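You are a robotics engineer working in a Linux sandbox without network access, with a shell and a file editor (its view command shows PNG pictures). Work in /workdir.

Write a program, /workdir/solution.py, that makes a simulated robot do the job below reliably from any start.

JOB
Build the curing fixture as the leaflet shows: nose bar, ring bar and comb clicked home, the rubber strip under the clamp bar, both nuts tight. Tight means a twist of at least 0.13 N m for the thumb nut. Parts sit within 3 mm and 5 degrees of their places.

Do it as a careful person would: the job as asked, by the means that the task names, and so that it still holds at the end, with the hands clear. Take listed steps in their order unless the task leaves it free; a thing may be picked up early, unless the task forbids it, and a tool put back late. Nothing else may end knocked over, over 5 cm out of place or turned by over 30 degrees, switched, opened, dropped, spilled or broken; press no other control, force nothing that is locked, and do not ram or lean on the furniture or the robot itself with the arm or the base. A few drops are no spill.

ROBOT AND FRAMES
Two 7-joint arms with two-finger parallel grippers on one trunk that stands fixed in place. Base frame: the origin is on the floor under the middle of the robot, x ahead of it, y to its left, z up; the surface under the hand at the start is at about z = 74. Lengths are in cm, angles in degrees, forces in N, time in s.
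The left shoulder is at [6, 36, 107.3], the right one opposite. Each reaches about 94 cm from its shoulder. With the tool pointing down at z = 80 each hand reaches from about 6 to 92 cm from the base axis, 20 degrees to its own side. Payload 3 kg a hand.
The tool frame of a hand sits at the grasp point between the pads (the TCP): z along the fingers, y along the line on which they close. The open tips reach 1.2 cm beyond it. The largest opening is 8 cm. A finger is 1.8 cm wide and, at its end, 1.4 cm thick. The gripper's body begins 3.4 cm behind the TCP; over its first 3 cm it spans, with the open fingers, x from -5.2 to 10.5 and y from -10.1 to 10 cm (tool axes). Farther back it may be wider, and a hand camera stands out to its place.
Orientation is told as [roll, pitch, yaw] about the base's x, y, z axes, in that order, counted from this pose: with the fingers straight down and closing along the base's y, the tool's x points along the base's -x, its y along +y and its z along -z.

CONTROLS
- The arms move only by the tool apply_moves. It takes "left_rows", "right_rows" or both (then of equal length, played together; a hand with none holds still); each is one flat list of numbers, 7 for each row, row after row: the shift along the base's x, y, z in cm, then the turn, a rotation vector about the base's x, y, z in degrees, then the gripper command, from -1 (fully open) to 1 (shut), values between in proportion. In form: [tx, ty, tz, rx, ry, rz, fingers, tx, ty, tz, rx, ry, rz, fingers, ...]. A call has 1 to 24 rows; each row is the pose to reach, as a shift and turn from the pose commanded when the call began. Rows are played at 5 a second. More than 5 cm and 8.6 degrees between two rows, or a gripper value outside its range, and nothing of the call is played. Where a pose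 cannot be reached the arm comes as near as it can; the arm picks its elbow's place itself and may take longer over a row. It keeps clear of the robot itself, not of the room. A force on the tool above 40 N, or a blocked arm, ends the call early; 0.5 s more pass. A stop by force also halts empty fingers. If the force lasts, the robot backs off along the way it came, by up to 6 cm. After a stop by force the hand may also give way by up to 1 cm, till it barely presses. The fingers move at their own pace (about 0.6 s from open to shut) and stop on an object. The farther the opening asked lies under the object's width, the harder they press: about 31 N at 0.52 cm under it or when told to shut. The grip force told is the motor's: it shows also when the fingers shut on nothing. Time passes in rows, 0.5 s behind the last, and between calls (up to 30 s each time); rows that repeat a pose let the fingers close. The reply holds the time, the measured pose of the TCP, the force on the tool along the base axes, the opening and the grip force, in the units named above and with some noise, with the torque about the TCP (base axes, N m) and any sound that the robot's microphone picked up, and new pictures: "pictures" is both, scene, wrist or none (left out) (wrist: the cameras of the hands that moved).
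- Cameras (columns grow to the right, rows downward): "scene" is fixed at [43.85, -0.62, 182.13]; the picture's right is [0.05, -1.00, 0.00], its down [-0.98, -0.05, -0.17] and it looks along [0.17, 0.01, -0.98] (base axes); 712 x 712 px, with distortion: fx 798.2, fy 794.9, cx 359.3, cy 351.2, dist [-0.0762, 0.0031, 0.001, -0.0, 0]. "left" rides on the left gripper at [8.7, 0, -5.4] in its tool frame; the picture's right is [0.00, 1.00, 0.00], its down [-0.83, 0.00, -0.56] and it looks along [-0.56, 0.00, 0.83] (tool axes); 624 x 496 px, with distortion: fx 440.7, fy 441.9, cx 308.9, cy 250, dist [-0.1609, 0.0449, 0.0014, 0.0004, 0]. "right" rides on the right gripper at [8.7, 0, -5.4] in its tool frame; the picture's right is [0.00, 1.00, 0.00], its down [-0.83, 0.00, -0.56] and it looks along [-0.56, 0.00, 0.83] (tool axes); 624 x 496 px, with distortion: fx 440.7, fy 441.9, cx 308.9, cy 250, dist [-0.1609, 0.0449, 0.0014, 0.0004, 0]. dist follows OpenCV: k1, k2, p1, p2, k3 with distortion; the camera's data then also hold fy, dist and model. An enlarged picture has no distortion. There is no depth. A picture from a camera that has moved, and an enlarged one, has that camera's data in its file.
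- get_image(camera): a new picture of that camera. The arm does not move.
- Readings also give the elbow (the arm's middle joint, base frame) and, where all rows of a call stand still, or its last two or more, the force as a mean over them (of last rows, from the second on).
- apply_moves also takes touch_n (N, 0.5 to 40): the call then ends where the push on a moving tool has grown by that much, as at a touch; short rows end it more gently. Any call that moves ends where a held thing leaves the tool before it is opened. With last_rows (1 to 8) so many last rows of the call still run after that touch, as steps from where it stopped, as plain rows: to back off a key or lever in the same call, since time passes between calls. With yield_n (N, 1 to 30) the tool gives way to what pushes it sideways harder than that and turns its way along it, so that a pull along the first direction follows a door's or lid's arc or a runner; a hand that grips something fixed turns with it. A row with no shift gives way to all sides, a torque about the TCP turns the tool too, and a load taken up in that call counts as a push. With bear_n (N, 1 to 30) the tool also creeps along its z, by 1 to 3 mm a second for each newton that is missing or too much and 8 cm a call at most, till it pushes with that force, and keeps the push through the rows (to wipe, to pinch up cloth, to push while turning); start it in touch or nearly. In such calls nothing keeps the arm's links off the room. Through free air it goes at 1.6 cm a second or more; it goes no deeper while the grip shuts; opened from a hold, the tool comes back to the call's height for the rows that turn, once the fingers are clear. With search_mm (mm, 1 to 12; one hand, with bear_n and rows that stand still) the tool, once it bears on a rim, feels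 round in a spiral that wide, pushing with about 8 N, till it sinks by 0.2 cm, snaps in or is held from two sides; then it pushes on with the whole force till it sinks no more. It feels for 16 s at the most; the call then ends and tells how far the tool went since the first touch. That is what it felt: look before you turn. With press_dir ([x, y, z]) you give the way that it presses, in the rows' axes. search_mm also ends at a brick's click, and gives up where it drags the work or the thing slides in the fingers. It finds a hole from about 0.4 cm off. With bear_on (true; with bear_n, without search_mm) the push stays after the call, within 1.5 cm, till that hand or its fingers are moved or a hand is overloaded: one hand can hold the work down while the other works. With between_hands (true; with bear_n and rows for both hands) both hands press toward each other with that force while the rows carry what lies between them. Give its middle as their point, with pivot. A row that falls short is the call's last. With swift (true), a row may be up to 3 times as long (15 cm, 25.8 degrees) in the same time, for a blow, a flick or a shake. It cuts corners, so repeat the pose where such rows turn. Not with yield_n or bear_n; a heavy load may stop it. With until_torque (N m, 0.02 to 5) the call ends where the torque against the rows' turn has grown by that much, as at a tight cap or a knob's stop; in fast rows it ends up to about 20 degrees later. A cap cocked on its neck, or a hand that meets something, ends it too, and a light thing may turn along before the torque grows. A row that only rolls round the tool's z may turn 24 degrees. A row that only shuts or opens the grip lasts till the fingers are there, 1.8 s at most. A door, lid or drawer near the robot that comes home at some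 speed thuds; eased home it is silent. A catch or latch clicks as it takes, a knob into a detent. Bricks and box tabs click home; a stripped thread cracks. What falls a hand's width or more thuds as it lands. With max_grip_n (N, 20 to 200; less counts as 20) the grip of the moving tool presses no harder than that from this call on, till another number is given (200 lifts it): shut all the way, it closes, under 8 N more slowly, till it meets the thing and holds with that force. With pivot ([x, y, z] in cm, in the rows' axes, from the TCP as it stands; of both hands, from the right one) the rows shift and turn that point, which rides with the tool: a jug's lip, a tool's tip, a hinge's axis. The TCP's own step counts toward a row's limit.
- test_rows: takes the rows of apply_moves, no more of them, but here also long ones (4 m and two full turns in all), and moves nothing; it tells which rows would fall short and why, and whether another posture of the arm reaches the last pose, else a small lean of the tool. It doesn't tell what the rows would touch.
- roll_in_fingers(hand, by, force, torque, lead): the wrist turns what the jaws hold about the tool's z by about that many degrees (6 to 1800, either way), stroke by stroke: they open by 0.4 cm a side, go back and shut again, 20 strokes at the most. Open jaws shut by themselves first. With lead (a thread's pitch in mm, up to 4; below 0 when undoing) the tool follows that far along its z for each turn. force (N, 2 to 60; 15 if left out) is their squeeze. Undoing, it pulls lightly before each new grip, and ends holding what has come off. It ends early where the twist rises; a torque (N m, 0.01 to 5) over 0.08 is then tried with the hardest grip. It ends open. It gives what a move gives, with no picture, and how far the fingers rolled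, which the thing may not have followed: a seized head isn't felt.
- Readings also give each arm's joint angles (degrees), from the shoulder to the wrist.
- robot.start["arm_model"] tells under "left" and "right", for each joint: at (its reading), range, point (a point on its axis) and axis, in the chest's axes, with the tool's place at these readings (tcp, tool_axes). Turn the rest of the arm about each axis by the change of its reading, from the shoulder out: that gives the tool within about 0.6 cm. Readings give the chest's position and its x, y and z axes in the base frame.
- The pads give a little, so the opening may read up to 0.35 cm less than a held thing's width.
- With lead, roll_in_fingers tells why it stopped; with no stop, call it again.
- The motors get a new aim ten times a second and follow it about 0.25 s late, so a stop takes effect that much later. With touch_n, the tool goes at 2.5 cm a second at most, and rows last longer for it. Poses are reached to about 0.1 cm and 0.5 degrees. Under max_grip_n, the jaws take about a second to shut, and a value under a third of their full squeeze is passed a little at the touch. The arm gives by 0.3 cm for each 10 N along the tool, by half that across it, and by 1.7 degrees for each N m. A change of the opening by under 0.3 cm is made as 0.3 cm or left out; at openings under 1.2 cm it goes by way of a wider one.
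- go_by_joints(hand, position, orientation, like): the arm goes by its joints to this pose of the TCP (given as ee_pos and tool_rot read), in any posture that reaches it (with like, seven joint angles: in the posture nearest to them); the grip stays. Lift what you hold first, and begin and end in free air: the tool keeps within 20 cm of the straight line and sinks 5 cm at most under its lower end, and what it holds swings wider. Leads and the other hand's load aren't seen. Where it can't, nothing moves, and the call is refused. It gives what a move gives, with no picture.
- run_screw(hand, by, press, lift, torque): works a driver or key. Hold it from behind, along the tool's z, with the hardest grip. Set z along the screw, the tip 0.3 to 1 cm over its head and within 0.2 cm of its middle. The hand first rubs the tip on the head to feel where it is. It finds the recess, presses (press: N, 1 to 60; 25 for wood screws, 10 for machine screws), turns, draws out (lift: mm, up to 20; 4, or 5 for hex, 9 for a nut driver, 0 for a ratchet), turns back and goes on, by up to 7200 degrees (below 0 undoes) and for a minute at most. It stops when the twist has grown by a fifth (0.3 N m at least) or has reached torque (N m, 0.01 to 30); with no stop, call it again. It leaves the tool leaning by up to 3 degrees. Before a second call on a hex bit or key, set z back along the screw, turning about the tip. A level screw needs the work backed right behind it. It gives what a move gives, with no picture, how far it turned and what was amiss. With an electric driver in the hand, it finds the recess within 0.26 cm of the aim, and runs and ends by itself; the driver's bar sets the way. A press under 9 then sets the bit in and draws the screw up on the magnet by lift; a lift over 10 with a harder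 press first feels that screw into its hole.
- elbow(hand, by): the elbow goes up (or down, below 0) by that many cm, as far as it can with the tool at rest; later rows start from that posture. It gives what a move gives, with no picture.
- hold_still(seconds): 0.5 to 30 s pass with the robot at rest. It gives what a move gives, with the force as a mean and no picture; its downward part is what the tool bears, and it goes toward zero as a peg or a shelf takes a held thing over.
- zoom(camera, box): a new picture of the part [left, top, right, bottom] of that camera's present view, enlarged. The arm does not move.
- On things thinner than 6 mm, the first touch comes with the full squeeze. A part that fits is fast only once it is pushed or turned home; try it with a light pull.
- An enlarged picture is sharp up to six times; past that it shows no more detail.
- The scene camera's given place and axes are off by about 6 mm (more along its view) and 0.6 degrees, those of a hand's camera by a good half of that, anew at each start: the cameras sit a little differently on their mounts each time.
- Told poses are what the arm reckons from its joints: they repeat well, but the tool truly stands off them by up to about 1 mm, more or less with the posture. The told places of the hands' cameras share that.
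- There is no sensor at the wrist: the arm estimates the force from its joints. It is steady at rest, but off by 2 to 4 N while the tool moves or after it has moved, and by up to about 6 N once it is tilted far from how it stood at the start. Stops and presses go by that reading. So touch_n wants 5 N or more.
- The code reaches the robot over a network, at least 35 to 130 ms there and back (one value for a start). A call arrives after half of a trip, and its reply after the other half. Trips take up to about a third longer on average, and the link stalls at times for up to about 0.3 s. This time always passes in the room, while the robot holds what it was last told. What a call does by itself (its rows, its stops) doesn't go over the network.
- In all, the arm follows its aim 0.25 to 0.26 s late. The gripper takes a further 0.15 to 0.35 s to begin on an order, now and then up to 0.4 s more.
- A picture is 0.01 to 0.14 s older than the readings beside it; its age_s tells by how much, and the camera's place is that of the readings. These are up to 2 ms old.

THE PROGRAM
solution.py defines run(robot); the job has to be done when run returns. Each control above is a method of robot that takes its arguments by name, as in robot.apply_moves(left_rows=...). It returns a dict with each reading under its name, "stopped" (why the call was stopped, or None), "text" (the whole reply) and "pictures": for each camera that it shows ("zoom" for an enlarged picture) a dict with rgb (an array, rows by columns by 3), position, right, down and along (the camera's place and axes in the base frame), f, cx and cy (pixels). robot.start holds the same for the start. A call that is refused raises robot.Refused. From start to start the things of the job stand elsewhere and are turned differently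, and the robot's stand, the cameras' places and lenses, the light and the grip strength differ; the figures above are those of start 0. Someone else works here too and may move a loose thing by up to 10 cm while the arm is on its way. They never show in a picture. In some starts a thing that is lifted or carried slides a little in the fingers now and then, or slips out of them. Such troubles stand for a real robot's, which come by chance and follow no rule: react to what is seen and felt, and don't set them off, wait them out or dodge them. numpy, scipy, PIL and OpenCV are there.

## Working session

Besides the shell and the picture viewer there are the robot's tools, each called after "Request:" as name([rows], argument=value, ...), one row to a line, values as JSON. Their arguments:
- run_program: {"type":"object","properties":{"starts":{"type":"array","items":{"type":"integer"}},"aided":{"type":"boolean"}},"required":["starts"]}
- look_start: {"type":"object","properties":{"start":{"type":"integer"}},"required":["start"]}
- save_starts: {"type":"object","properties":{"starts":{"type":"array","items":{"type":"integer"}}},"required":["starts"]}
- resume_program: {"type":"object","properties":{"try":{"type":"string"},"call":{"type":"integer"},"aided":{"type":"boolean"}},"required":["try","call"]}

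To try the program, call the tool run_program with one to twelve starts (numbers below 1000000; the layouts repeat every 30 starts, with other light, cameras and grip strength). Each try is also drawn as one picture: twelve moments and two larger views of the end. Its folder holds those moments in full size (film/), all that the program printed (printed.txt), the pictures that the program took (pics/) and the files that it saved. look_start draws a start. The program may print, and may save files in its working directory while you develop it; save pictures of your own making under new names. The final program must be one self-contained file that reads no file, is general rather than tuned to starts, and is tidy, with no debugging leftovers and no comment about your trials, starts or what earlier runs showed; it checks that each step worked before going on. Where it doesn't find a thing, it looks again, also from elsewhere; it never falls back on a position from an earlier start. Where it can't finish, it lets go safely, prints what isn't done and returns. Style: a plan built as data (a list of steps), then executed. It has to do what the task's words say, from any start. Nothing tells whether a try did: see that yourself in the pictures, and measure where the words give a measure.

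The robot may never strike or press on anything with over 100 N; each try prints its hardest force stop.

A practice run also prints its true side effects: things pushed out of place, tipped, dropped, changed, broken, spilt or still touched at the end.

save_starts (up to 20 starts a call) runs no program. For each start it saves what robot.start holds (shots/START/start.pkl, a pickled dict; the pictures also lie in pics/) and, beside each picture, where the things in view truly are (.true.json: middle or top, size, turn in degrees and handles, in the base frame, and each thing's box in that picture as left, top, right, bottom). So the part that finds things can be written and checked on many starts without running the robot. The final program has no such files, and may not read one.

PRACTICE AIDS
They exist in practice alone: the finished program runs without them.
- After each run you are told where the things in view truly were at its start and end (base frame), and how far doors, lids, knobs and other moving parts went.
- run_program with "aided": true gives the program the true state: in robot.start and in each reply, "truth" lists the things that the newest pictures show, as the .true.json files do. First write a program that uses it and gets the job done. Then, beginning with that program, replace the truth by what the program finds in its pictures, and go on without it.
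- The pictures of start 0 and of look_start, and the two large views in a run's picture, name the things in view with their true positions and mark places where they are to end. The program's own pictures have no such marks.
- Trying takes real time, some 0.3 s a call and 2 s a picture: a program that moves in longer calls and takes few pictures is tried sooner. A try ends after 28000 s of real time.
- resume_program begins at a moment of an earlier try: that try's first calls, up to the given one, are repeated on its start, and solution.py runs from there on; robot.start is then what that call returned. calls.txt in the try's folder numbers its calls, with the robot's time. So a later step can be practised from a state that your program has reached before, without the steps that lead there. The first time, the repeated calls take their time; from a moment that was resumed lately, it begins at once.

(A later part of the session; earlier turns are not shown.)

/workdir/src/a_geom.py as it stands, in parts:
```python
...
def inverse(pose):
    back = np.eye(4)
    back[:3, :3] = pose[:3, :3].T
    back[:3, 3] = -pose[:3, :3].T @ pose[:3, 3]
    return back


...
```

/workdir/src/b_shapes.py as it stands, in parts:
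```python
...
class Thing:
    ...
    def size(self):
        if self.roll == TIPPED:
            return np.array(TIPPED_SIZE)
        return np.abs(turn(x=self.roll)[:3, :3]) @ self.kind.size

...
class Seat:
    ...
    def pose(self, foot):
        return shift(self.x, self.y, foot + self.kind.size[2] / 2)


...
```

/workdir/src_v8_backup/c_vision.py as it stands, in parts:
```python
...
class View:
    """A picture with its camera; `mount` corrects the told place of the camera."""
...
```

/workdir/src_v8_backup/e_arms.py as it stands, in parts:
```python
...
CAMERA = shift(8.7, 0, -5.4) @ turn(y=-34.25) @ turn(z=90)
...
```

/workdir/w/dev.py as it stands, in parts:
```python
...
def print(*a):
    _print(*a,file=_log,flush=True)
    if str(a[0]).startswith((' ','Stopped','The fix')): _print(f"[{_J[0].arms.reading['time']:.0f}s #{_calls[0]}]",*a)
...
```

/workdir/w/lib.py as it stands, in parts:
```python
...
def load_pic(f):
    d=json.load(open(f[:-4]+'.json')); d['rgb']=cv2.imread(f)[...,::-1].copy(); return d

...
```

View /workdir/w/m394.png

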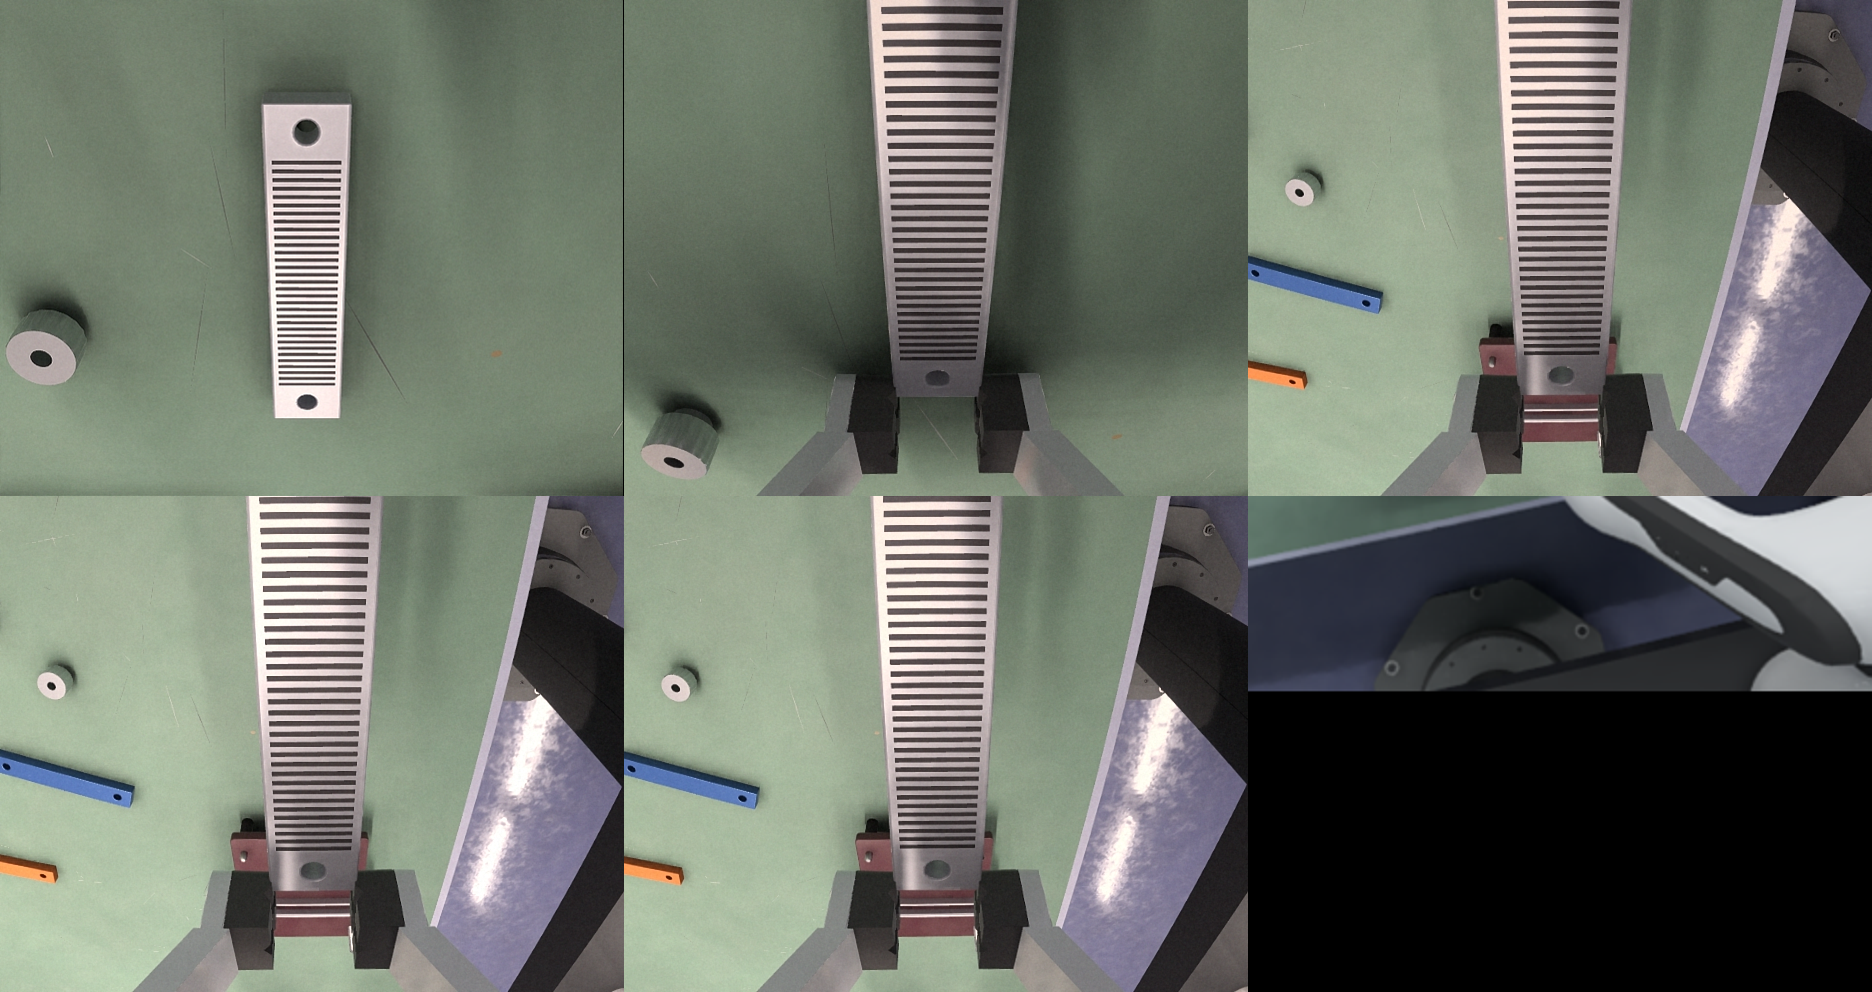

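```bash
cd /workdir; cat w/lib.py; cat src/c_vision.py
```

```text
import sys,pickle,json,glob,os,time; sys.path.insert(0,'/workdir/w')
_src=''.join(open(f).read() for f in sorted(glob.glob('/workdir/src/*.py')))
exec(compile(_src,'src','exec'))
np.set_printoptions(precision=2,suppress=True,linewidth=170)
from mont import mont
KN={'fixture plate':PLATE,'rubber strip':STRIP,'clamp bar':CLAMP_BAR,'slotted nose bar':NOSE_BAR,'brass ring bar':RING_BAR,'cord comb':COMB,'thumb nut':NUT}
def layout(n):
    T=[]
    for f in sorted(glob.glob(f'/workdir/shots/{n}/pics/*.true.json')):
        for t in json.load(open(f))['things']:
            if not any(u['name']==t['name'] and u['centre']==t['centre'] for u in T): T.append(t)
    return T
def load_pic(f):
    d=json.load(open(f[:-4]+'.json')); d['rgb']=cv2.imread(f)[...,::-1].copy(); return d

def load_bench(f):
    d=pickle.load(open(f,'rb')) if isinstance(f,str) else f; b=Bench(); n=MAP_SIZE[0]*MAP_SIZE[1]
    b.seen=np.unpackbits(d['seen'])[:n].reshape(MAP_SIZE).astype(bool); b.bare=np.unpackbits(d['bare'])[:n].reshape(MAP_SIZE).astype(bool); b.own_tint=d['own']
    K={k.name:k for k in KINDS}
    b.mounted+=[[*CLICK_SEATS,STRIP_SEAT,CLAMP_SEAT,*NUT_SEATS][k] for k in d.get('mounted',[])]
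    for name,pose,roll,sure in d['things']:
        t=Thing(K[name],pose,roll,sure=sure,mounted=b.mounted if name=='plate' else [])
        if name=='plate': b.plate=t
        else: b.parts.append(t)
    return b,d
def draw_bench(b,marks=()):
    h=b.heights()-BENCH; im=np.zeros(MAP_SIZE+(3,),np.uint8); im[b.seen]=(90,90,90); im[b.bare]=(60,130,60)
    im[h>.1]=(im[h>.1]*.5+np.c_[np.clip(h[h>.1]*20+60,0,127),np.clip(h[h>.1]*4,0,127),h[h>.1]*0]).astype(np.uint8)
    for p in marks: im[footprint(p,PLATE.size/np.float64(2))&~footprint(p,np.array(PLATE.size)/2-.4)]=255
    return im[::-1,::-1].copy()
def overlay(v,items,scale=1.0,within=0.045):
    im=cv2.resize(v.rgb,None,fx=scale,fy=scale,interpolation=cv2.INTER_CUBIC)
    for s,pose,bl in items:
        m=match_edges(v,s,pose,within,bl)
        if m:
            u=v.project(carry(pose,m.points)); ok=m.found&(np.abs(m.misses(pose))<np.maximum(within,1.4/m.scale))
            for a,o in zip(u,ok): cv2.circle(im,tuple(int(round(((k+.5)*scale-.5)*16)) for k in a),20,(0,255,255) if o else (255,0,0),-1,cv2.LINE_AA,4)
    return im
def pic_of(run,call):
    d=f'/workdir/runs/{run}/'; takers=[l for l in open(d+'calls.txt') if 'get_image' in l or 'zoom' in l]
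    fs=[f for f in sorted(glob.glob(d+'pics/*.png')) if not f.split('/')[-1].startswith('000')]
    return fs[max(i for i,l in enumerate(takers) if int(l.split()[0])<=call)]
# ---------------------------------------------------------------- pictures and edge fitting


class View:
    """A picture with its camera; `mount` corrects the told place of the camera."""

    def __init__(self, picture, mount, fingers=()):
        self.fingers = list(fingers)    # solids that stand in the view
        self.rgb = np.asarray(picture["rgb"])
        self.told = shift(*picture["position"])
        axes = np.array([picture["right"], picture["down"], picture["along"]], float).T
        self.told[:3, :3] = Rotation.from_matrix(axes).as_matrix()
        self.pose = self.told @ mount
        self.focal = np.array([picture["f"], picture.get("fy", picture["f"])], float)
        self.centre = np.array([picture["cx"], picture["cy"]], float)
        self.dist = np.array(picture.get("dist", np.zeros(5)), float)
        self.size = np.array(self.rgb.shape[1::-1])
        self._smooth = {}

    def pixels(self, local):
        """Pixels of points given in the camera's frame."""
        depth = np.maximum(local[..., 2], 1e-3)
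        x, y = local[..., 0] / depth, local[..., 1] / depth
        if self.dist.any():
            k1, k2, p1, p2, k3 = self.dist
            r2 = np.minimum(x * x + y * y, 1.5)
            gain = 1 + r2 * (k1 + r2 * (k2 + r2 * k3))
            x, y = (x * gain + 2 * p1 * x * y + p2 * (r2 + 2 * x * x),
                    y * gain + p1 * (r2 + 2 * y * y) + 2 * p2 * x * y)
        return np.stack([x, y], -1) * self.focal + self.centre

    def project(self, points):
        return self.pixels(carry(inverse(self.pose), points))

    def inside(self, pixels, margin=0):
        return np.all((pixels >= margin) & (pixels <= self.size - 1 - margin), axis=-1)

    def smooth(self, blur):
        """Log brightness and two colour ratios: a shadow changes little but the first."""
        blur = round(max(blur, 0.8) * 4) / 4
        if blur not in self._smooth:
            r, g, b = np.moveaxis(np.log(cv2.GaussianBlur(self.rgb.astype(np.float32), (0, 0), blur) + 30), -1, 0)
            self._smooth[blur] = np.dstack([(r + g + b) / 3, 2.5 * (r - g), 1.2 * (b - (r + g) / 2)])
        return self._smooth[blur]

    def colours(self):
        """Log of red over green, of blue over green and of brightness."""
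        r, g, b = np.moveaxis(np.log(cv2.GaussianBlur(self.rgb.astype(np.float32), (0, 0), 1.2) + 12), -1, 0)
        return np.dstack([r - g, b - g, (r + g + b) / 3])

    def depths(self, solids):
        """For each pixel of an enlarged picture, the depth at which it meets the first of the solids."""
        pixels = np.indices(self.size).T.reshape(-1, 2)
        ways = np.c_[(pixels - self.centre) / self.focal, np.ones(len(pixels))] @ self.pose[:3, :3].T
        return np.minimum(first_hits(self.pose[:3, 3], ways, solids), 1000).reshape(self.size[::-1]).astype(np.float32)


def sample(image, pixels):
    flat = pixels.reshape(-1, 2).astype(np.float32)
    count = len(flat)
    flat = np.vstack([flat, np.zeros((-count % 1024, 2), np.float32)]).reshape(-1, 1024, 2)
    values = cv2.remap(image, flat, None, cv2.INTER_LINEAR, borderMode=cv2.BORDER_REPLICATE)
    return values.reshape(-1, *image.shape[2:])[:count].reshape(*pixels.shape[:-1], *image.shape[2:])


def first_hits(starts, ways, solids):
    """After how many lengths each way from its start meets the first of the solids, each (pose, half size)."""
    starts, ways = np.atleast_2d(starts, ways)
    hits = np.full(max(len(starts), len(ways)) if len(ways) else 0, np.inf)
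    for pose, half in solids:
        start, way = carry(inverse(pose), starts).T, pose[:3, :3].T @ ways.T
        way[np.abs(way) < 1e-9] = 1e-9
        a, b = (-half[:, None] - start) / way, (half[:, None] - start) / way
        near, far = np.minimum(a, b).max(0), np.maximum(a, b).min(0)
        hits = np.where((near < far) & (far > 0), np.minimum(hits, near), hits)
    return hits


def hidden(eye, points, solids):
    return first_hits(eye, points - eye, solids) < 1


def visible_edges(view, shape, pose, blockers=()):
    """Edge points that the view should show, with their tangents, in the shape's frame."""
    eye = carry(inverse(pose), view.pose[:3, 3])
    points = shape.points + shape.radii[:, None] * unit(np.cross(shape.tangents, eye - shape.points))
    keep = view.inside(view.project(carry(pose, points)), 4) & (carry(inverse(view.pose) @ pose, points)[:, 2] > 1)
    keep &= np.abs(np.sum(unit(points - eye) * shape.tangents, 1)) < 0.96
    keep &= ~hidden(eye, points, shape.placed_solids(np.eye(4), -0.03))
    keep &= ~hidden(view.pose[:3, 3], carry(pose, points), view.fingers + list(blockers))
    return points[keep], shape.tangents[keep]


def edge_normals(view, local, local_tangents):
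    pixels = view.pixels(local)
    along = unit(view.pixels(local + 0.01 * local_tangents) - pixels)
    return pixels, np.stack([-along[..., 1], along[..., 0]], -1)


@dataclass
class Matches:
    """Edge points of a shape and the picture's edges that were found beside them."""
    view: View
    points: np.ndarray
    normals: np.ndarray
    targets: np.ndarray
    found: np.ndarray
    scale: np.ndarray       # pixels a cm

    def misses(self, pose, camera=None):
        """How far, in cm, each point lies from its edge."""
        local = carry(inverse(self.view.pose if camera is None else camera) @ pose, self.points)
        return (np.sum(self.view.pixels(local) * self.normals, 1) - self.targets) / self.scale


def match_edges(view, shape, pose, reach, blockers=()):
    """Looks across each visible edge point, up to `reach` cm, for the picture's edge."""
    points, tangents = visible_edges(view, shape, pose, blockers)
    if not len(points):
        return None
    to_camera = inverse(view.pose) @ pose
    local = carry(to_camera, points)
    pixels, normals = edge_normals(view, local, tangents @ to_camera[:3, :3].T)
    scale = view.focal[0] / local[:, 2]
    blur = max(1.0, 0.015 * np.median(scale))
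    span = np.maximum(reach * scale, 2.0)
    steps = np.arange(-np.ceil(span.max()) - 2, np.ceil(span.max()) + 3)
    along = normals[:, ::-1] * [1, -1]
    lines = pixels[:, None] + steps[:, None] * normals[:, None]
    profile = sum(sample(view.smooth(blur), lines + k * blur * along[:, None]) for k in (-2, -1, 0, 1, 2)) / 5
    slope = np.linalg.norm(profile[:, 2:] - profile[:, :-2], axis=2) * blur
    left, mid, right = slope[:, :-2], slope[:, 1:-1], slope[:, 2:]
    offset = steps[2:-2] + 0.5 * (left - right) / np.minimum(left - 2 * mid + right, -1e-9)
    peak = (mid >= left) & (mid > right) & (mid > 0.045) & (np.abs(steps[2:-2]) <= span[:, None])
    worth = np.where(peak, np.sqrt(mid) * np.exp(-np.minimum((offset / span[:, None]) ** 2, 9)), 0)
    best = worth.argmax(1)
    rows = np.arange(len(points))
    found = worth[rows, best] > 0
    targets = np.sum(pixels * normals, 1) + np.where(found, offset[rows, best], 0)
    return Matches(view, points, normals, targets, found, scale)


def adjust(match, misses, spread, start=None, reaches=(0.25, 0.15, 0.08, 0.05)):
    """Robust least squares over parameters whose prior spread is given (0 keeps one fixed).

    match(x, reach) gives a list of Matches; misses(x, matches) their misses in cm.
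    """
    spread = np.asarray(spread, float)
    free = np.flatnonzero(spread)
    x = np.zeros(len(spread)) if start is None else np.array(start, float)
    for reach in reaches:
        matches = match(x, reach)
        found = np.concatenate([m.found for m in matches] + [np.zeros(0, bool)])
        if found.sum() < 8:
            break
        for _ in range(4):
            miss = misses(x, matches)
            slopes = np.stack([(misses(x + 1e-3 * np.eye(len(x))[i], matches) - miss) / 1e-3 for i in free], 1)
            weight = found / (1 + (miss / (0.3 * reach)) ** 2) ** 2 / 0.04 ** 2
            normal = slopes.T @ (slopes * weight[:, None]) + np.diag(spread[free] ** -2.0)
            x[free] -= np.linalg.solve(normal, slopes.T @ (weight * miss) + x[free] / spread[free] ** 2)
    return x


def fit_pose(views, shape, pose, spread, blockers=(), reaches=(0.25, 0.15, 0.08, 0.05)):
    """Moves the shape, about its own axes, onto the edges in the views."""
    def match(x, reach):
        return [m for v in views if (m := match_edges(v, shape, pose @ nudge(x), reach, blockers))]

    def misses(x, matches):
        moved = pose @ nudge(x)
        return np.concatenate([m.misses(moved) for m in matches])

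    return pose @ nudge(adjust(match, misses, spread, reaches=reaches))


def support(views, shape, pose, blockers=(), within=0.045):
    """The share of the visible edge points that lie on an edge of the pictures."""
    hits = [m.found & (np.abs(m.misses(pose)) < np.maximum(within, 1.4 / m.scale))
            for v in views if (m := match_edges(v, shape, pose, within, blockers))]
    hits = np.concatenate(hits + [np.zeros(0, bool)])
    return hits.sum() / max(len(hits), 20)


def contrasts(view, shape, pose, nudges, grain, blockers=()):
    """For each nudged pose, how much contrast its edges meet within about `grain` cm."""
    points, tangents = visible_edges(view, shape, pose, blockers)
    if len(points) < 8:
        return np.zeros(len(nudges))
    every = max(1, len(points) // 160)
    points, tangents = points[::every], tangents[::every]
    to_camera = inverse(view.pose) @ pose
    blur = max(1.0, 0.6 * grain * view.focal[0] / np.median(carry(to_camera, points)[:, 2]))
    image = view.smooth(blur)
    scores = []
    for batch in np.array_split(nudges, 1 + len(nudges) // 1000):
        axes = to_camera[:3, :3] @ Rotation.from_rotvec(batch[:, 3:], degrees=True).as_matrix()
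        local = points @ axes.transpose(0, 2, 1) + carry(to_camera, batch[:, :3])[:, None]
        pixels, normals = edge_normals(view, local, tangents @ axes.transpose(0, 2, 1))
        step = np.linalg.norm(sample(image, pixels + blur * normals) - sample(image, pixels - blur * normals), axis=2)
        scores.append(np.mean(step / (step + 0.2) * view.inside(pixels), 1))
    return np.concatenate(scores)


def search_pose(views, shape, pose, nudges, grain, blockers=()):
    """Of the nudged poses, the one whose edges meet the most contrast."""
    scores = sum(contrasts(view, shape, pose, nudges, grain, blockers) for view in views)
    return pose @ nudge(nudges[scores.argmax()]) if scores.any() else pose


def grid(x=(0, 1), y=(0, 1), z=(0, 1), roll=(0, 1), pitch=(0, 1), yaw=(0, 1)):
    """All nudges within each (range, step)."""
    axes = [np.arange(-round(span / step), round(span / step) + 1) * step for span, step in (x, y, z, roll, pitch, yaw)]
    return np.array(list(itertools.product(*axes)), float)
```

```bash
cd /workdir; cat src/b_shapes.py; for p in 072_zoom 074_zoom 083_right; do cat runs/071_start394/pics/$p.json; echo; done
```

```text
# ---------------------------------------------------------------- the kit, as the leaflet draws it

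BENCH = 74.0            # height of the bench top
PLATE_HEIGHT = 2.7      # of the plate's face over the bench
LEGS = (4.45, 5.75)     # how far the outer edges of the plate's legs stand from its middle
STUD_HEIGHT = 2.44      # over the plate's face, like the next two
PIN_HEIGHT = 0.73
POCKET_HEIGHT = 0.62
POCKET_WIDTH = 1.76
POCKET_Y = -1.4
THREAD_PITCH = 0.08
TIPPED = 52             # the roll of a nut that rests on the edges of its collar and its head
TIPPED_SIZE = (1.88, 2.2, 1.82)
GREY = (0.18, 0.09, 0.35)   # a colour: log of red over green, of blue over green and of brightness, less the bench's


class Shape:
    """Edge points to look for in pictures, and boxes that hide what lies behind them."""

    def __init__(self):
        self.points, self.tangents = np.zeros((0, 3)), np.zeros((0, 3))
        self.radii = np.zeros(0)        # not 0 on a rod, whose edge lies this far to the side
        self.solids = []

    def add(self, points, tangents, radius=0.0):
        self.points = np.vstack([self.points, points])
        self.tangents = np.vstack([self.tangents, unit(np.broadcast_to(tangents, np.shape(points)))])
        self.radii = np.r_[self.radii, np.full(len(points), radius)]

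    def line(self, a, b, radius=0.0, step=0.2):
        a, b = np.array(a, float), np.array(b, float)
        count = max(1, round(np.linalg.norm(b - a) / step))
        self.add(a + np.outer((np.arange(count) + 0.5) / count, b - a), b - a, radius)

    def rectangle(self, half_x, low_y, high_y, z):
        for x in (-half_x, half_x):
            self.line((x, low_y, z), (x, high_y, z), step=0.12)
        for y in (low_y, high_y):
            self.line((-half_x, y, z), (half_x, y, z))

    def circle(self, x, y, z, radius, count):
        angle = np.linspace(0, 2 * np.pi, count, endpoint=False)
        c, s = np.cos(angle), np.sin(angle)
        self.add(np.c_[x + radius * c, y + radius * s, np.full(count, z)], np.c_[-s, c, np.zeros(count)])

    def rod(self, x, y, low, high, radius):
        for side in (-radius, radius):
            self.line((x, y, low), (x, y, high), side, step=0.12)

    def solid(self, low, high):
        self.solids.append((shift(*np.add(low, high) / 2), np.subtract(high, low) / 2))

    def cylinder(self, low, high, radius):
        half = np.array([0.96 * radius, 0.26 * radius, (high - low) / 2])
        self.solids += [(shift(z=(low + high) / 2) @ turn(z=angle), half) for angle in range(0, 180, 30)]

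    def placed_solids(self, pose, grow=0.0):
        return [(pose @ place, half + grow) for place, half in self.solids]

    def joined(self, other, pose):
        """A new shape: this one with the other one added at the pose."""
        shape = Shape()
        shape.points = np.vstack([self.points, carry(pose, other.points)])
        shape.tangents = np.vstack([self.tangents, other.tangents @ pose[:3, :3].T])
        shape.radii = np.r_[self.radii, other.radii]
        shape.solids = self.solids + other.placed_solids(pose)
        return shape


def plate_shape():
    """Origin in the middle of the face; x along the bars, y toward the nose bar's pins."""
    shape = Shape()
    for z in (0, -0.7):
        shape.line((-5.0, -6.19, z), (5.0, -6.19, z))
        shape.line((-4.4, 6.19, z), (4.4, 6.19, z))
        for s in (-1, 1):
            shape.line((5.49 * s, -5.7, z), (5.49 * s, -0.1, z))
            shape.line((5.49 * s, 0, z), (4.89 * s, 1.2, z))
            shape.line((4.89 * s, 1.3, z), (4.89 * s, 5.7, z))
    for s in (-1, 1):
        for x, y in ((4.0, 4.8), (2.7, 1.6)):
            shape.rod(s * x, y, 0.08, 0.5, 0.25)
            shape.circle(s * x, y, PIN_HEIGHT, 0.155, 10)
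            shape.solid((s * x - 0.12, y - 0.12, 0), (s * x + 0.12, y + 0.12, PIN_HEIGHT))
        shape.rod(4.2 * s, -4.7, 0.1, STUD_HEIGHT - 0.3, 0.255)
        shape.circle(4.2 * s, -4.7, STUD_HEIGHT, 0.15, 10)
        shape.solid((4.2 * s - 0.15, -4.85, 0), (4.2 * s + 0.15, -4.55, STUD_HEIGHT))
    front, back = POCKET_Y - POCKET_WIDTH / 2, POCKET_Y + POCKET_WIDTH / 2
    for z in (0, POCKET_HEIGHT):
        shape.rectangle(4.63, front, back, z)
    shape.solid((-5.49, -6.19, -0.7), (5.49, 0, 0))
    shape.solid((-4.89, -6.19, -0.7), (4.89, 6.19, 0))
    for s in (-1, 1):
        shape.solid((-4.63, POCKET_Y + 0.78 * s - 0.1, 0), (4.63, POCKET_Y + 0.78 * s + 0.1, POCKET_HEIGHT))
        shape.solid((4.53 * s - 0.1, front, 0), (4.53 * s + 0.1, back, POCKET_HEIGHT))
    return shape


def bar_shape(size, hole_x, hole_radius):
    half = np.array(size) / 2 - 0.01
    shape = Shape()
    for z in (-half[2], half[2]):
        shape.rectangle(half[0], -half[1], half[1], z)
        for s in (-1, 1):
            shape.circle(s * hole_x, 0, z, hole_radius, 20)
    for sx, sy in itertools.product((-1, 1), repeat=2):
        shape.line(half * (sx, sy, -1), half * (sx, sy, 1), step=0.15)
    shape.solid(-half, half)
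    return shape


def comb_shape():
    """Teeth along +z."""
    shape = Shape()
    for s in (-1, 1):
        shape.line((-4.2, 0.52 * s, -0.87), (4.2, 0.52 * s, -0.87))
        for x, z in ((4.27, -0.87), (4.3, 0.4)):
            shape.line((x * s, -0.45, z), (x * s, 0.45, z), step=0.12)
        for x in (-4.3, 4.3):
            shape.line((x, 0.54 * s, -0.8), (x, 0.54 * s, 0.4), step=0.12)
    for x in np.arange(-8, 9) * 0.526:
        for s in (-1, 1):
            shape.line((x + 0.085 * s, -0.45, 0.88), (x + 0.085 * s, 0.45, 0.88), step=0.45)
            for y in (-0.54, 0.54):
                shape.line((x + 0.1 * s, y, 0.45), (x + 0.1 * s, y, 0.8))
    shape.solid((-4.3, -0.54, -0.87), (4.3, 0.54, 0.87))
    return shape


def nut_shape():
    """A knurled head on a collar, with the thread along z."""
    shape = Shape()
    for z, radius, count in ((0.7, 0.277, 24), (0.7, 0.92, 48), (-0.3, 0.92, 48), (-0.7, 0.54, 32), (-0.7, 0.33, 24)):
        shape.circle(0, 0, z, radius, count)
    for low, high, radius in ((-0.3, 0.7, 0.92), (-0.7, -0.3, 0.54)):
        shape.rod(0, 0, low + 0.08, high - 0.08, radius + 0.015)
        shape.cylinder(low, high, radius)
    return shape


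@dataclass(eq=False)
class Kind:
    """A kind of part: origin in its middle, x along it, z up when it is built in."""
    name: str
    size: tuple
    shape: Shape
    colour: tuple
    rolls: tuple            # the turns about x in which it can lie and look different
    grip_height: float      # of the finger tips over its foot
    striped: bool = False   # on its upper face
    count: int = 1


def bar(name, size, hole_x, colour, grip_height=0.25, striped=False):
    return Kind(name, size, bar_shape(size, hole_x, 0.29), colour, (0, 90), grip_height, striped)


NOSE_BAR = bar("nose bar", (9.3, 2.0, 0.9), 4.0, GREY, striped=True)
RING_BAR = bar("ring bar", (8.04, 1.22, 0.9), 2.7, (0.33, -0.61, 0.0), 0.5, striped=True)
STRIP = bar("rubber strip", (10.4, 1.62, 0.8), 4.2, (0.68, -0.31, 0.0))
CLAMP_BAR = bar("clamp bar", (10.4, 1.6, 0.8), 4.2, (-0.17, 0.54, -0.16))
COMB = Kind("comb", (8.6, 1.1, 1.8), comb_shape(), GREY, (0, 90, -90, 180), 0.85)
NUT = Kind("thumb nut", (1.88, 1.88, 1.4), nut_shape(), GREY, (0, TIPPED, 90, 180), 0.55, count=2)
PLATE = Kind("plate", (11.0, 12.4, 2 * PLATE_HEIGHT), plate_shape(), (0.38, 0.14, -0.3), (0,), PLATE_HEIGHT + 0.15)
KINDS = (PLATE, NOSE_BAR, RING_BAR, COMB, STRIP, CLAMP_BAR, NUT)


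@dataclass(eq=False)
class Thing:
    """A part somewhere; it lies rolled about the x axis of its pose."""
    kind: Kind
    pose: np.ndarray
    roll: int = 0
    score: float = 0.0      # how well a picture bore it out
    mounted: list = field(default_factory=list)     # of the plate: the seats that have their parts
    sure: bool = True       # False where it may have moved since it was seen
    fallen: bool = False    # may lie askew, on or against other things
    in_view: tuple = ()     # of a load: its pose in the camera's frame, and how the camera saw it at that pose

    @property
    def size(self):
        if self.roll == TIPPED:
            return np.array(TIPPED_SIZE)
        return np.abs(turn(x=self.roll)[:3, :3]) @ self.kind.size

    @property
    def round(self):
        return self.kind is NUT and self.roll % 180 == 0

    @property
    def on_edge(self):
        return self.kind is NUT and not self.round

    @property
    def width(self):
        """Where the fingers take it; they take the plate by the comb's pocket."""
        across = level(self.pose, 0)[:3, 1] @ self.pose[:3, :3]
        return {PLATE: POCKET_WIDTH, NUT: NUT.size[0]}.get(self.kind, np.abs(across) @ self.size)

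    @property
    def resting_height(self):
        return BENCH + self.size[2] / 2

    @property
    def shape(self):
        shape = Shape().joined(self.kind.shape, turn(x=self.roll))
        for seat in self.mounted:
            shape = shape.joined(seat.kind.shape, seat.pose(seat.foot))
        return shape

    def pieces(self):
        """The boxes that it takes up, each (colour, pose, half size)."""
        if self.kind is not PLATE:
            return [(self.kind.colour, self.pose, self.size / 2)]
        pieces = []
        for pose, half in PLATE.shape.placed_solids(self.pose):
            if half[:2].max() < 0.2:    # a pin or stud, of which the shape has only the core
                half = np.r_[0.26, 0.26, half[2]]
            pieces.append((PLATE.colour if half[1] > 2 else GREY, pose, half))
        for seat in self.mounted:
            pieces.append((seat.kind.colour, self.pose @ seat.pose(seat.foot), np.divide(seat.kind.size, 2)))
        return pieces


def postures(kind, pose):
    """The things of this kind that rest on the bench in some way at about this pose."""
    for roll in kind.rolls:
        thing = Thing(kind, pose, roll)
        for yaw in range(0, 360, 90 if kind is PLATE else 45 if thing.on_edge else 360):
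            yield Thing(kind, level(pose, thing.resting_height) @ turn(z=yaw), roll)


def fallen(kind, pose, score):
    """The thing whose shape has this pose."""
    if kind is NUT:
        x, y, z = pose[:3, 2]
        pose = shift(*pose[:3, 3]) @ turn(z=np.degrees(np.arctan2(x, -y))) @ turn(x=np.degrees(np.arccos(z)))
    roll = max((0, 90, 180, -90), key=lambda roll: (pose @ turn(x=-roll))[2, 2])
    return Thing(kind, pose @ turn(x=-roll), roll, score, fallen=True)


@dataclass(frozen=True)
class Seat:
    """A part's place on the plate."""
    kind: Kind
    x: float
    y: float
    foot: float     # height of the part's foot over the plate's face when it is home
    laid: float     # the same when it has only been laid on
    mouth: float    # height of the pins, studs or pocket that take it
    drop: float = 0.0   # it is let go this much higher, where the fingers have room to open

    def pose(self, foot):
        return shift(self.x, self.y, foot + self.kind.size[2] / 2)


NOSE_SEAT = Seat(NOSE_BAR, 0, 4.8, 0.07, 0.2, PIN_HEIGHT)
RING_SEAT = Seat(RING_BAR, 0, 1.6, 0.07, 0.2, PIN_HEIGHT, drop=0.33)
COMB_SEAT = Seat(COMB, 0, POCKET_Y, 0.07, 0.2, POCKET_HEIGHT)
STRIP_SEAT = Seat(STRIP, 0, -4.7, 0.0, 0.0, STUD_HEIGHT)
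CLAMP_SEAT = Seat(CLAMP_BAR, 0, -4.7, 0.8, 0.8, STUD_HEIGHT)
NUT_SEATS = [Seat(NUT, x, -4.7, 1.66, 2.12, STUD_HEIGHT) for x in (-4.2, 4.2)]
CLICK_SEATS = [NOSE_SEAT, RING_SEAT, COMB_SEAT]


{"position": [34.93, 0.19, 95.6], "right": [-0.0133, 0.9999, 0.0011], "down": [0.8227, 0.0103, 0.5684], "along": [0.5684, 0.0084, -0.8228], "f": 621.6, "cx": 307.9, "cy": 255.9, "age_s": 0.04}
{"position": [52.61, -25.56, 89.32], "right": [-0.9618, 0.2734, -0.0033], "down": [0.2236, 0.7933, 0.5663], "along": [0.1575, 0.544, -0.8242], "f": 671.0, "cx": 311.8, "cy": 325.3, "age_s": 0.029}
{"position": [52.59, -25.57, 80.81], "right": [-0.9588, 0.2839, -0.0026], "down": [0.2327, 0.7913, 0.5655], "along": [0.1625, 0.5416, -0.8247], "f": 440.7, "cx": 308.9, "cy": 250.0, "fy": 441.9, "dist": [-0.1609, 0.0449, 0.0014, 0.0004, 0], "model": "radial", "age_s": 0.028}
```

```bash
cd /workdir/w; cat > t394.py <<'E'
from lib import *
d='/workdir/runs/071_start394/pics/'
def ground(v,px,z):
    # undistort
    pts=cv2.undistortPoints(np.array([[px]],float),np.array([[v.focal[0],0,v.centre[0]],[0,v.focal[1],v.centre[1]],[0,0,1]]),v.dist)[0,0]
    w=v.pose[:3,:3]@np.r_[pts,1]; return v.pose[:3,3]+w*(z-v.pose[2,3])/w[2]
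v=View(load_pic(d+'074_zoom.png'),np.eye(4)); print(v.size)
s=v.size[0]/624 if v.size[0]>624 else 1
s=max(v.size[0]/624,v.size[1]/496,1)
for n,p,z in (('hole1',(306,132),74.9),('hole2',(307,402),74.9),('nut',(41,358),75.4)): print(n,ground(v,np.array(p)*s,z))
print('tcp',(v.pose@inverse(CAMERA))[:3,3])
v=View(load_pic(d+'083_right.png'),np.eye(4))
for n,p,z in (('hole2',(937-624,378),74.9),('nut',(674-624,462),75.4)): print(n,ground(v,np.array(p,float),z))
print('tcp',(v.pose@inverse(CAMERA))[:3,3])
E
OMP_NUM_THREADS=1 python3 t394.py; cat /workdir/src/d_bench.py
```

```text
[624 497]
hole1 [ 54.08 -20.98  74.9 ]
hole2 [ 56.21 -13.51  74.9 ]
nut [ 62.36 -17.27  75.4 ]
tcp [ 55.01 -17.17  83.96]
hole2 [ 54.58 -18.61  74.9 ]
nut [ 61.88 -17.61  75.4 ]
tcp [ 55.08 -17.22  75.44]
# ---------------------------------------------------------------- the bench, as a map

CELL = 0.2
MAP_CORNER = np.array([22.0, -66.0])
MAP_SIZE = (420, 660)
GROUND = np.dstack([MAP_CORNER + CELL * np.moveaxis(np.indices(MAP_SIZE), 0, -1), np.full(MAP_SIZE, BENCH + 0.4)])
LEAFLET_SLOPE, LEAFLET_HEIGHT = 2.75, 28.0  # it is a tent that leans away from the robot
CLUTTER_HEIGHT = 6.5                        # taken for all other things that are no part of the job
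HANDICAPS = {(COMB, 180): 0.15, (NUT, 180): 0.05,           # their few edges fit much else
             (NUT, 0): 0.15, (NUT, TIPPED): 0.15, (NUT, 90): 0.15}


def cells(points):
    """Row and column of the map under each point."""
    index = np.rint((np.asarray(points)[..., :2] - MAP_CORNER) / CELL).astype(int)
    return tuple(np.moveaxis(np.clip(index, 0, np.subtract(MAP_SIZE, 1)), -1, 0))


def distance_to(mask):
    return CELL * cv2.distanceTransform((~mask).astype(np.uint8), cv2.DIST_L2, cv2.DIST_MASK_PRECISE)


def grown(mask, radius):
    return distance_to(mask) <= radius + CELL / 4


def thicker_than(mask, width):
    return grown(~grown(~mask, width / 2), width / 2)


def widened(heights, margin):
    size = 2 * round(margin / CELL) + 1
    return cv2.dilate(heights.astype(np.float32), cv2.getStructuringElement(cv2.MORPH_ELLIPSE, (size, size)))


def footprint(pose, half):
    mask = np.zeros(MAP_SIZE, np.uint8)
    outline = cv2.convexHull(np.int32(np.c_[cells(corners(pose, half))[::-1]]))
    return cv2.fillConvexPoly(mask, outline, 1).astype(bool)


def solids_of(things):
    return [(pose, half) for thing in things for _, pose, half in thing.pieces()]


def stacked(heights, things, margin=0.45):
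    """The heights with these things on them, each with a margin round it."""
    heights = heights.copy()
    for pose, half in solids_of(things):
        mask = footprint(pose, half + [margin, margin, 0])
        heights[mask] = np.maximum(heights[mask], corners(pose, half)[:, 2].max())
    return heights


def patches(mask):
    labels, count = ndimage.label(mask)
    return (labels == k for k in range(1, count + 1))


def along_top(view, size, pose):
    """The pixels along the middle of a part's upper face."""
    half = min(2.0, 0.4 * size[0])
    along = np.arange(-half, half, 0.02)
    return view.project(carry(pose, np.c_[along, 0 * along, 0 * along + size[2] / 2]))


def shows_stripes(view, size, pose):
    """Whether the brightness ripples along a bar's upper face."""
    brightness = sample(view.smooth(1), along_top(view, size, pose))[:, 0]
    return np.median(np.abs(brightness - ndimage.uniform_filter1d(brightness, 25))) > 0.02


def shows_colour(view, kind, pose, bench_tint):
    """Whether a part's upper face has about its colour; by their edges alone, strip and clamp bar are alike."""
    tint = np.median(sample(view.colours(), along_top(view, kind.size, pose)), 0)[:2] - bench_tint
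    return np.linalg.norm(tint - kind.colour[:2]) < 0.5


def fit_plate(view, plate, span):
    """The plate's pose in a view whose camera may be a centimetre off its told place."""
    shape, pose = plate.shape, plate.pose
    pose = search_pose([view], shape, pose, grid(x=(span, 0.3), y=(span, 0.3), z=(1.2, 0.6), yaw=(6, 3)), 0.3)
    pose = search_pose([view], shape, pose, grid(x=(0.6, 0.12), y=(0.6, 0.12), z=(0.75, 0.25), yaw=(2, 1)), 0.12)
    return fit_pose([view], shape, pose, [1, 1, 1, 0.5, 0.5, 3])


def fit_tilted(view, shape, pose, blockers):
    """The pose, near a level one, of the plate with a leg on something, and how well the view bears that out."""
    nudges = grid(x=(0.9, 0.3), y=(0.9, 0.3), z=(0.6, 0.6), roll=(12, 4), pitch=(12, 4))
    fits = [fit_pose([view], shape, start, [1, 1, 1, 10, 10, 3], blockers, (0.8, 0.6, 0.4, 0.25, 0.15, 0.08, 0.05))
            for start in (pose, search_pose([view], shape, shift(z=0.6) @ pose, nudges, 0.3, blockers))]
    return max(((fit, support([view], shape, fit, blockers)) for fit in fits), key=lambda pair: pair[1])


def along_sight(view, pose, z):
    """The pose, moved to this height along the line on which the camera sees it."""
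    sight = (pose - view.pose)[:3, 3]
    return shift(*sight * (z - pose[2, 3]) / sight[2]) @ pose


def fit_resting(view, thing, span, blockers=()):
    """Where a thing that rests on the bench lies, within `span` of its pose, and how well the view bears that out."""
    height = thing.resting_height
    thing = replace(thing, pose=level(thing.pose, height))
    shape, swing = thing.shape, 0 if thing.round else 8 if thing.on_edge else 2
    rocking = 3 if thing.roll == TIPPED else 0.2

    def starts():
        nudges = grid(x=(span, 0.15), y=(span, 0.15), yaw=(3 * swing, swing or 1))
        rough = search_pose([view], shape, thing.pose, nudges, 0.12, blockers)
        yield rough
        if thing.kind is PLATE:
            yield fit_plate(view, thing, span)
        elif thing.kind is not NUT:     # teeth and stripes let a fit catch beside the true place
            yield from (rough @ shift(along) for along in (0.25, -0.25, 0.5, -0.5))

    score, pose = -1.0, None
    for start in starts():
        fit = fit_pose([view], shape, start, [1, 1, 0.3, rocking, 0.2, 1.5 * swing], blockers)
        score, pose = max((score, pose), (support([view], shape, fit, blockers), fit), key=lambda pair: pair[0])
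        if score > (0.75 if thing.kind is PLATE else 0.92):
            break
    if thing.kind is PLATE and score < 0.8 and not thing.mounted:
        tilted, tilted_score = fit_tilted(view, shape, pose, blockers)
        if tilted_score > max(0.65, score + 0.1) and not upright(tilted):
            return along_sight(view, tilted, height + np.abs(tilted[2, :2]) @ LEGS), tilted_score
    score -= HANDICAPS.get((thing.kind, thing.roll), 0)
    if thing.kind is COMB and shows_stripes(view, thing.size, pose) != (thing.roll == 0):
        score -= 0.3
    return level(along_sight(view, pose, height), height), score


def refit(views, thing):
    """Corrects the pose of a thing on the bench from those of the views that show it."""
    if thing.kind is PLATE:
        thing.pose = fit_pose(views, thing.shape, thing.pose, [0.2, 0.2, 0, 0, 0, 1], reaches=(0.25, 0.15, 0.08))
    elif not thing.fallen:
        pose, score = max((fit_resting(view, thing, 0.9) for view in views), key=lambda fit: fit[1])
        if score > 0.7:
            thing.pose = pose


def fit_mount(views, seen, plate):
    """The plate's pose and the camera's correction that make all views agree; `seen` is the plate in each."""
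    shape = plate.shape

    def placed(x):
        return plate.pose @ shift(x[0], x[1]) @ turn(z=x[2])

    def disagreement(x):
        return np.concatenate([offset(placed(x), view.told @ nudge(x[3:]) @ pose) * [1, 1, 0.5, 0.1, 0.1, 0.3]
                               for view, pose in zip(views, seen)] + [0.03 * x[3:]])

    def match(x, reach):
        for view in views:
            view.pose = view.told @ nudge(x[3:])
        return [m for view in views if (m := match_edges(view, shape, placed(x), reach))]

    def misses(x, matches):
        return np.concatenate([m.misses(placed(x), m.view.told @ nudge(x[3:])) for m in matches])

    rough = least_squares(disagreement, np.zeros(9))
    if np.abs(rough.fun).max() > 0.4:
        raise Trouble("the views of the plate do not agree")
    x = adjust(match, misses, [5, 5, 5, 0.6, 0.6, 0.6, 0.4, 0.4, 0.4], rough.x, (0.15, 0.08, 0.05))
    return placed(x), nudge(x[3:])


def guesses(view, points, tint, kinds, mounted):
    """The things whose size and tint, counted from grey, would make this patch of the map."""
    middle, sides, angle = cv2.minAreaRect(points.astype(np.float32))
    angle += 90 * (sides[1] > sides[0])
    eye = view.pose[:3, 3]
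    for thing in (thing for kind in kinds for thing in postures(kind, turn(z=angle))):
        scale = (eye[2] - thing.resting_height) / (eye[2] - GROUND[0, 0, 2])
        excess = np.sort(sides) * scale - np.sort(thing.size[:2])
        own = np.subtract(thing.kind.colour, GREY)[:2]
        strength = np.clip(tint @ own / max(own @ own, 1e-6), 0.1, 1.6)
        off_colour = 0 if thing.kind is PLATE else np.linalg.norm(tint - strength * own)
        if excess.min() > -0.8 and excess.max() < 1.0 + 0.6 * thing.size[2] and off_colour < 0.22:
            pose = shift(*eye[:2] + (middle - eye[:2]) * scale) @ thing.pose
            yield replace(thing, pose=pose, score=-off_colour / 2, mounted=mounted if thing.kind is PLATE else [])


def identify(view, candidates):
    """The candidate that an enlarged view bears out best, if any is."""
    for thing in candidates:
        thing.pose, score = fit_resting(view, thing, 1.2 if thing.kind is PLATE else 0.75)
        thing.score += score
    return max((thing for thing in candidates if thing.score > 0.5), key=lambda thing: thing.score, default=None)


def colour_votes(view, kind, known, points, ground):
    """For each point, from -1 to 1: whether the view shows the kind's colour there; 0 behind known things.

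    `ground` is points of the bare bench, whose colour the others are counted from.
    """
    colours, pixels = view.colours(), view.project(ground)
    colours -= np.median(sample(colours, pixels[view.inside(pixels)]), 0)
    distances = {colour: np.linalg.norm((colours - colour) * (1, 1, 0.2), axis=2)
                 for colour in {(0, 0, 0), *(each.colour for each in KINDS)}}
    own = distances.pop(kind.colour)
    votes = np.clip((np.min(list(distances.values()), 0) - own) / 0.06, -1, 1).astype(np.float32)
    depths = view.depths(solids_of(known) + [(pose, half + 0.4) for pose, half in view.fingers])
    alike = view.depths([(pose, half + 0.1) for thing in known
                         for colour, pose, half in thing.pieces() if colour == kind.colour])
    votes[(votes > 0) & (alike < depths)] = 0
    local = carry(inverse(view.pose), points)
    pixels = view.pixels(local)
    return sample(votes, pixels) * (view.inside(pixels) & (local[..., 2] < sample(depths, pixels) + 0.1))


def fit_votes(kind, votes, corner, heights):
    """The pose in which a part, lying on what is under it, best fills the cubes that were voted for, and how well."""
    half = np.divide(kind.size, 2) - 0.05
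    points = box_points(-half, half, 0.4 if kind is NUT else 0.6)
    if kind is NUT:
        points[:, :2] *= half[0] / np.maximum(np.linalg.norm(points[:, :2], axis=1, keepdims=True), half[0])

    def scores(poses):
        axes = Rotation.from_euler("xyz", poses[:, 3:], degrees=True).as_matrix()
        placed = points @ axes.transpose(0, 2, 1) + poses[:, None, :3]
        index = np.clip(np.rint((placed - corner) / CELL).astype(int), 0, np.subtract(votes.shape, 1))
        hover = np.min(placed[..., 2] - heights[cells(placed)], 1)
        return votes[tuple(np.moveaxis(index, -1, 0))].mean(1) - 0.25 * np.maximum(0, hover - 0.1)

    random, count = np.random.default_rng(0), 15000
    seeds = np.argsort(ndimage.uniform_filter(votes, 4), axis=None)[-3000:]
    middles = corner + CELL * np.c_[np.unravel_index(random.choice(seeds, count), votes.shape)]
    tilt = 0 if kind is NUT else 1
    angles = random.uniform(-90, 90, count), random.normal(0, 15 * tilt, count), random.uniform(0, 180, count)
    poses = np.column_stack([middles, *angles])
    for spread in np.geomspace(1, 0.08, 14):
        best = poses[np.argsort(scores(poses))[-60:]]
        steps = random.normal(0, spread * np.array([0.5, 0.5, 0.3, 25, 5 * tilt, 6 if tilt else 25]), (3000, 6))
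        poses = np.vstack([best, np.repeat(best, 50, 0) + steps])
    x, y, z, roll, pitch, yaw = best[-1]
    return shift(x, y, z) @ turn(z=yaw) @ turn(y=pitch) @ turn(x=roll), scores(best[-1:])[0]


def fit_fallen(views, kind, rough, blockers):
    """The pose near a rough one, rolled any way, whose edges the views bear out best, and how well they do."""
    if kind is NUT:
        turns = [turn(z=yaw) @ turn(x=tilt)
                 for tilt in range(0, 181, 30) for yaw in range(0, 360, 30 if tilt % 180 else 360)]
        nudges, spread = grid(x=(0.9, 0.3), y=(0.9, 0.3), z=(0.9, 0.3)), [0.3, 0.3, 0.3, 12, 12, 12]
    else:
        turns = [turn(x=roll) for roll in np.arange(0, 360 if kind is COMB else 180, 22.5)]
        nudges, spread = grid(x=(0.4, 0.2), y=(0.6, 0.15), z=(0.6, 0.15)), [0.3, 0.3, 0.3, 12, 3, 3]
    starts = [search_pose(views, kind.shape, rough @ each, nudges, 0.15, blockers) for each in turns]
    fits = [fit_pose(views, kind.shape, start, spread, blockers) for start in starts]
    return max(((fit, support(views, kind.shape, fit, blockers)) for fit in fits), key=lambda pair: pair[1])


class Bench:
    """Where the top was seen bare, and which things of the job lie on it."""

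    def __init__(self):
        self.seen = np.zeros(MAP_SIZE, bool)
        self.bare = np.zeros(MAP_SIZE, bool)
        self.own_tint = {}      # of the top, by camera
        self.plate = None
        self.mounted = []       # the seats that have their parts
        self.parts = []         # the loose ones

    def study(self, view, camera, enlarge):
        """Takes in a wide view; enlarge(points) gives a closer picture of what is not known yet."""
        pixels = view.project(GROUND)
        seen = view.inside(pixels, 3)
        seen[seen] = ~hidden(view.pose[:3, 3], GROUND[seen], [(pose, half + 0.8) for pose, half in view.fingers])
        tint = sample(view.colours(), pixels)[..., :2]
        if camera not in self.own_tint:
            self.own_tint[camera] = np.median(tint[seen & (np.abs(GROUND[..., 0] - 54) < 18)], 0)
        tint -= self.own_tint[camera]
        covered = ndimage.binary_fill_holes(seen & (np.linalg.norm(tint, axis=2) > 0.09))
        self.seen |= seen
        self.bare |= seen & ~covered
        gone = seen & ~grown(covered, 0.8)
        self.parts = [part for part in self.parts if not gone[cells(part.pose[:3, 3])]]

        large = thicker_than(covered, 4.4)
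        small = thicker_than(covered & ~grown(large, 0.2), 0.6)
        rim = grown(~seen, 0.4)
        for mask, kinds in ((large, KINDS[:1]), (small, KINDS[1:])):
            for patch in patches(mask):
                if patch.sum() < 30 or (patch & rim).any() or (mask is small and self.plate_hides(view, GROUND[patch])):
                    continue
                colour = np.median(tint[patch], 0) - GREY[:2]
                candidates = list(guesses(view, GROUND[patch][:, :2], colour, kinds, self.mounted))
                if candidates and not any(map(self.knows, candidates)):
                    thing = identify(enlarge(corners(candidates[0].pose, candidates[0].size / 2 + 2)), candidates)
                    if thing:
                        self.note(thing)

    def plate_hides(self, view, points):
        """Whether what the view shows at these points is a piece of the plate or of what is built onto it."""
        solids = solids_of(plate for plate in self.of_kind(PLATE) if plate.sure)
        return hidden(view.pose[:3, 3], points, [(pose, half + 0.3) for pose, half in solids]).mean() > 0.5

    def trace(self, views, kind, x, y):
        """Takes in enlarged views from several sides, to find a part that lies on or against other things."""
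        corner = np.array([x - 13, y - 13, BENCH - 2 * CELL])
        cubes = corner + CELL * np.moveaxis(np.indices((131, 131, 45)), 0, -1)
        known = [thing for thing in self.things() if thing.sure]
        for thing in known:
            refit(views, thing)
        ground = cubes[:, :, 2][self.bare[cells(cubes[:, :, 2])]]
        foreign = thicker_than(~self.bare, 4.0)
        votes = np.zeros(cubes.shape[:3])
        for view in views:
            eye, vote = view.pose[:3, 3], colour_votes(view, kind, known, cubes, ground)
            behind = eye + (cubes - eye) * (eye[2] - BENCH) / (eye[2] - cubes[..., 2:])
            votes += np.where(grown(foreign, 1.0)[cells(behind)], np.minimum(vote, 0), vote) / len(views)
        votes[foreign[cells(cubes[:, :, 2])]] = -1
        votes[[0, -1]] = votes[:, [0, -1]] = votes[..., [0, 1, -1]] = -1
        rough, share = fit_votes(kind, votes, corner, stacked(np.full(MAP_SIZE, BENCH), known, 0))
        exact, score = fit_fallen(views, kind, rough, solids_of(known))
        if share > 0.05 and score > 0.65:
            self.note(fallen(kind, exact, score))
        elif share > 0.2:
            self.note(fallen(kind, rough, share))

    def knows(self, thing):
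        return any(known.kind is thing.kind and known.sure and apart(known.pose, thing.pose) < 1.2
                   and (thing.kind is NUT or abs(wrap(heading(known.pose) - heading(thing.pose), 180)) < 8)
                   for known in self.things())

    def note(self, thing):
        if thing.kind is PLATE:
            self.plate = thing
        else:
            self.parts = [part for part in self.parts if apart(part.pose, thing.pose) > 1.5] + [thing]
            for surplus in sorted(self.of_kind(thing.kind), key=lambda part: part.sure)[:-thing.kind.count]:
                self.parts.remove(surplus)
        if thing.sure and not thing.fallen:
            self.bare |= footprint(thing.pose, thing.size / 2 + (2.5 if thing.kind is PLATE else 1.2))

    def remove(self, thing):
        if thing is self.plate:
            self.plate = None
        else:
            self.parts.remove(thing)

    def things(self):
        return self.parts + ([self.plate] if self.plate else [])

    def others(self, thing):
        return [each for each in self.things() if each is not thing]

    def of_kind(self, kind):
        return [thing for thing in self.things() if thing.kind is kind]

    def fallen_parts(self):
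        return [part for part in self.parts if part.fallen and part.sure]

    def right_end(self):
        """The least y at which the top was seen bare; a wall may stand there."""
        return GROUND[0, self.bare.sum(0) > 60, 1].min()

    def surroundings(self):
        """How high all that is no part of the job stands over each cell, with a margin round it."""
        past_edge = np.maximum.accumulate(self.bare, axis=0) | (GROUND[..., 0] > 48)
        other = thicker_than(self.seen & ~self.bare, 1.0) & past_edge & (GROUND[..., 0] > 40)
        large = thicker_than(other, 7.5) & (GROUND[..., 0] > 68)
        large = ndimage.binary_propagation(large, mask=other & grown(large, 6.0))
        depth = CELL * np.cumsum(np.maximum.accumulate(large, axis=0), axis=0)
        height = np.where(depth > 0, np.minimum(LEAFLET_SLOPE * depth, LEAFLET_HEIGHT), CLUTTER_HEIGHT * other)
        return BENCH + widened(height, 1.4)

    def heights(self):
        return stacked(self.surroundings(), self.things())

    def unsafe(self):
        """The cells that are not known to be bench top."""
        return thicker_than(~self.bare, 1.0)

    def room(self, things):
        """How far each cell lies from these things and all else but bare bench, and how far from what is tall."""
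        heights = stacked(self.surroundings(), things)
        return distance_to(self.unsafe() | (heights > BENCH + 0.1)), distance_to(heights > BENCH + CLUTTER_HEIGHT + 0.5)
```

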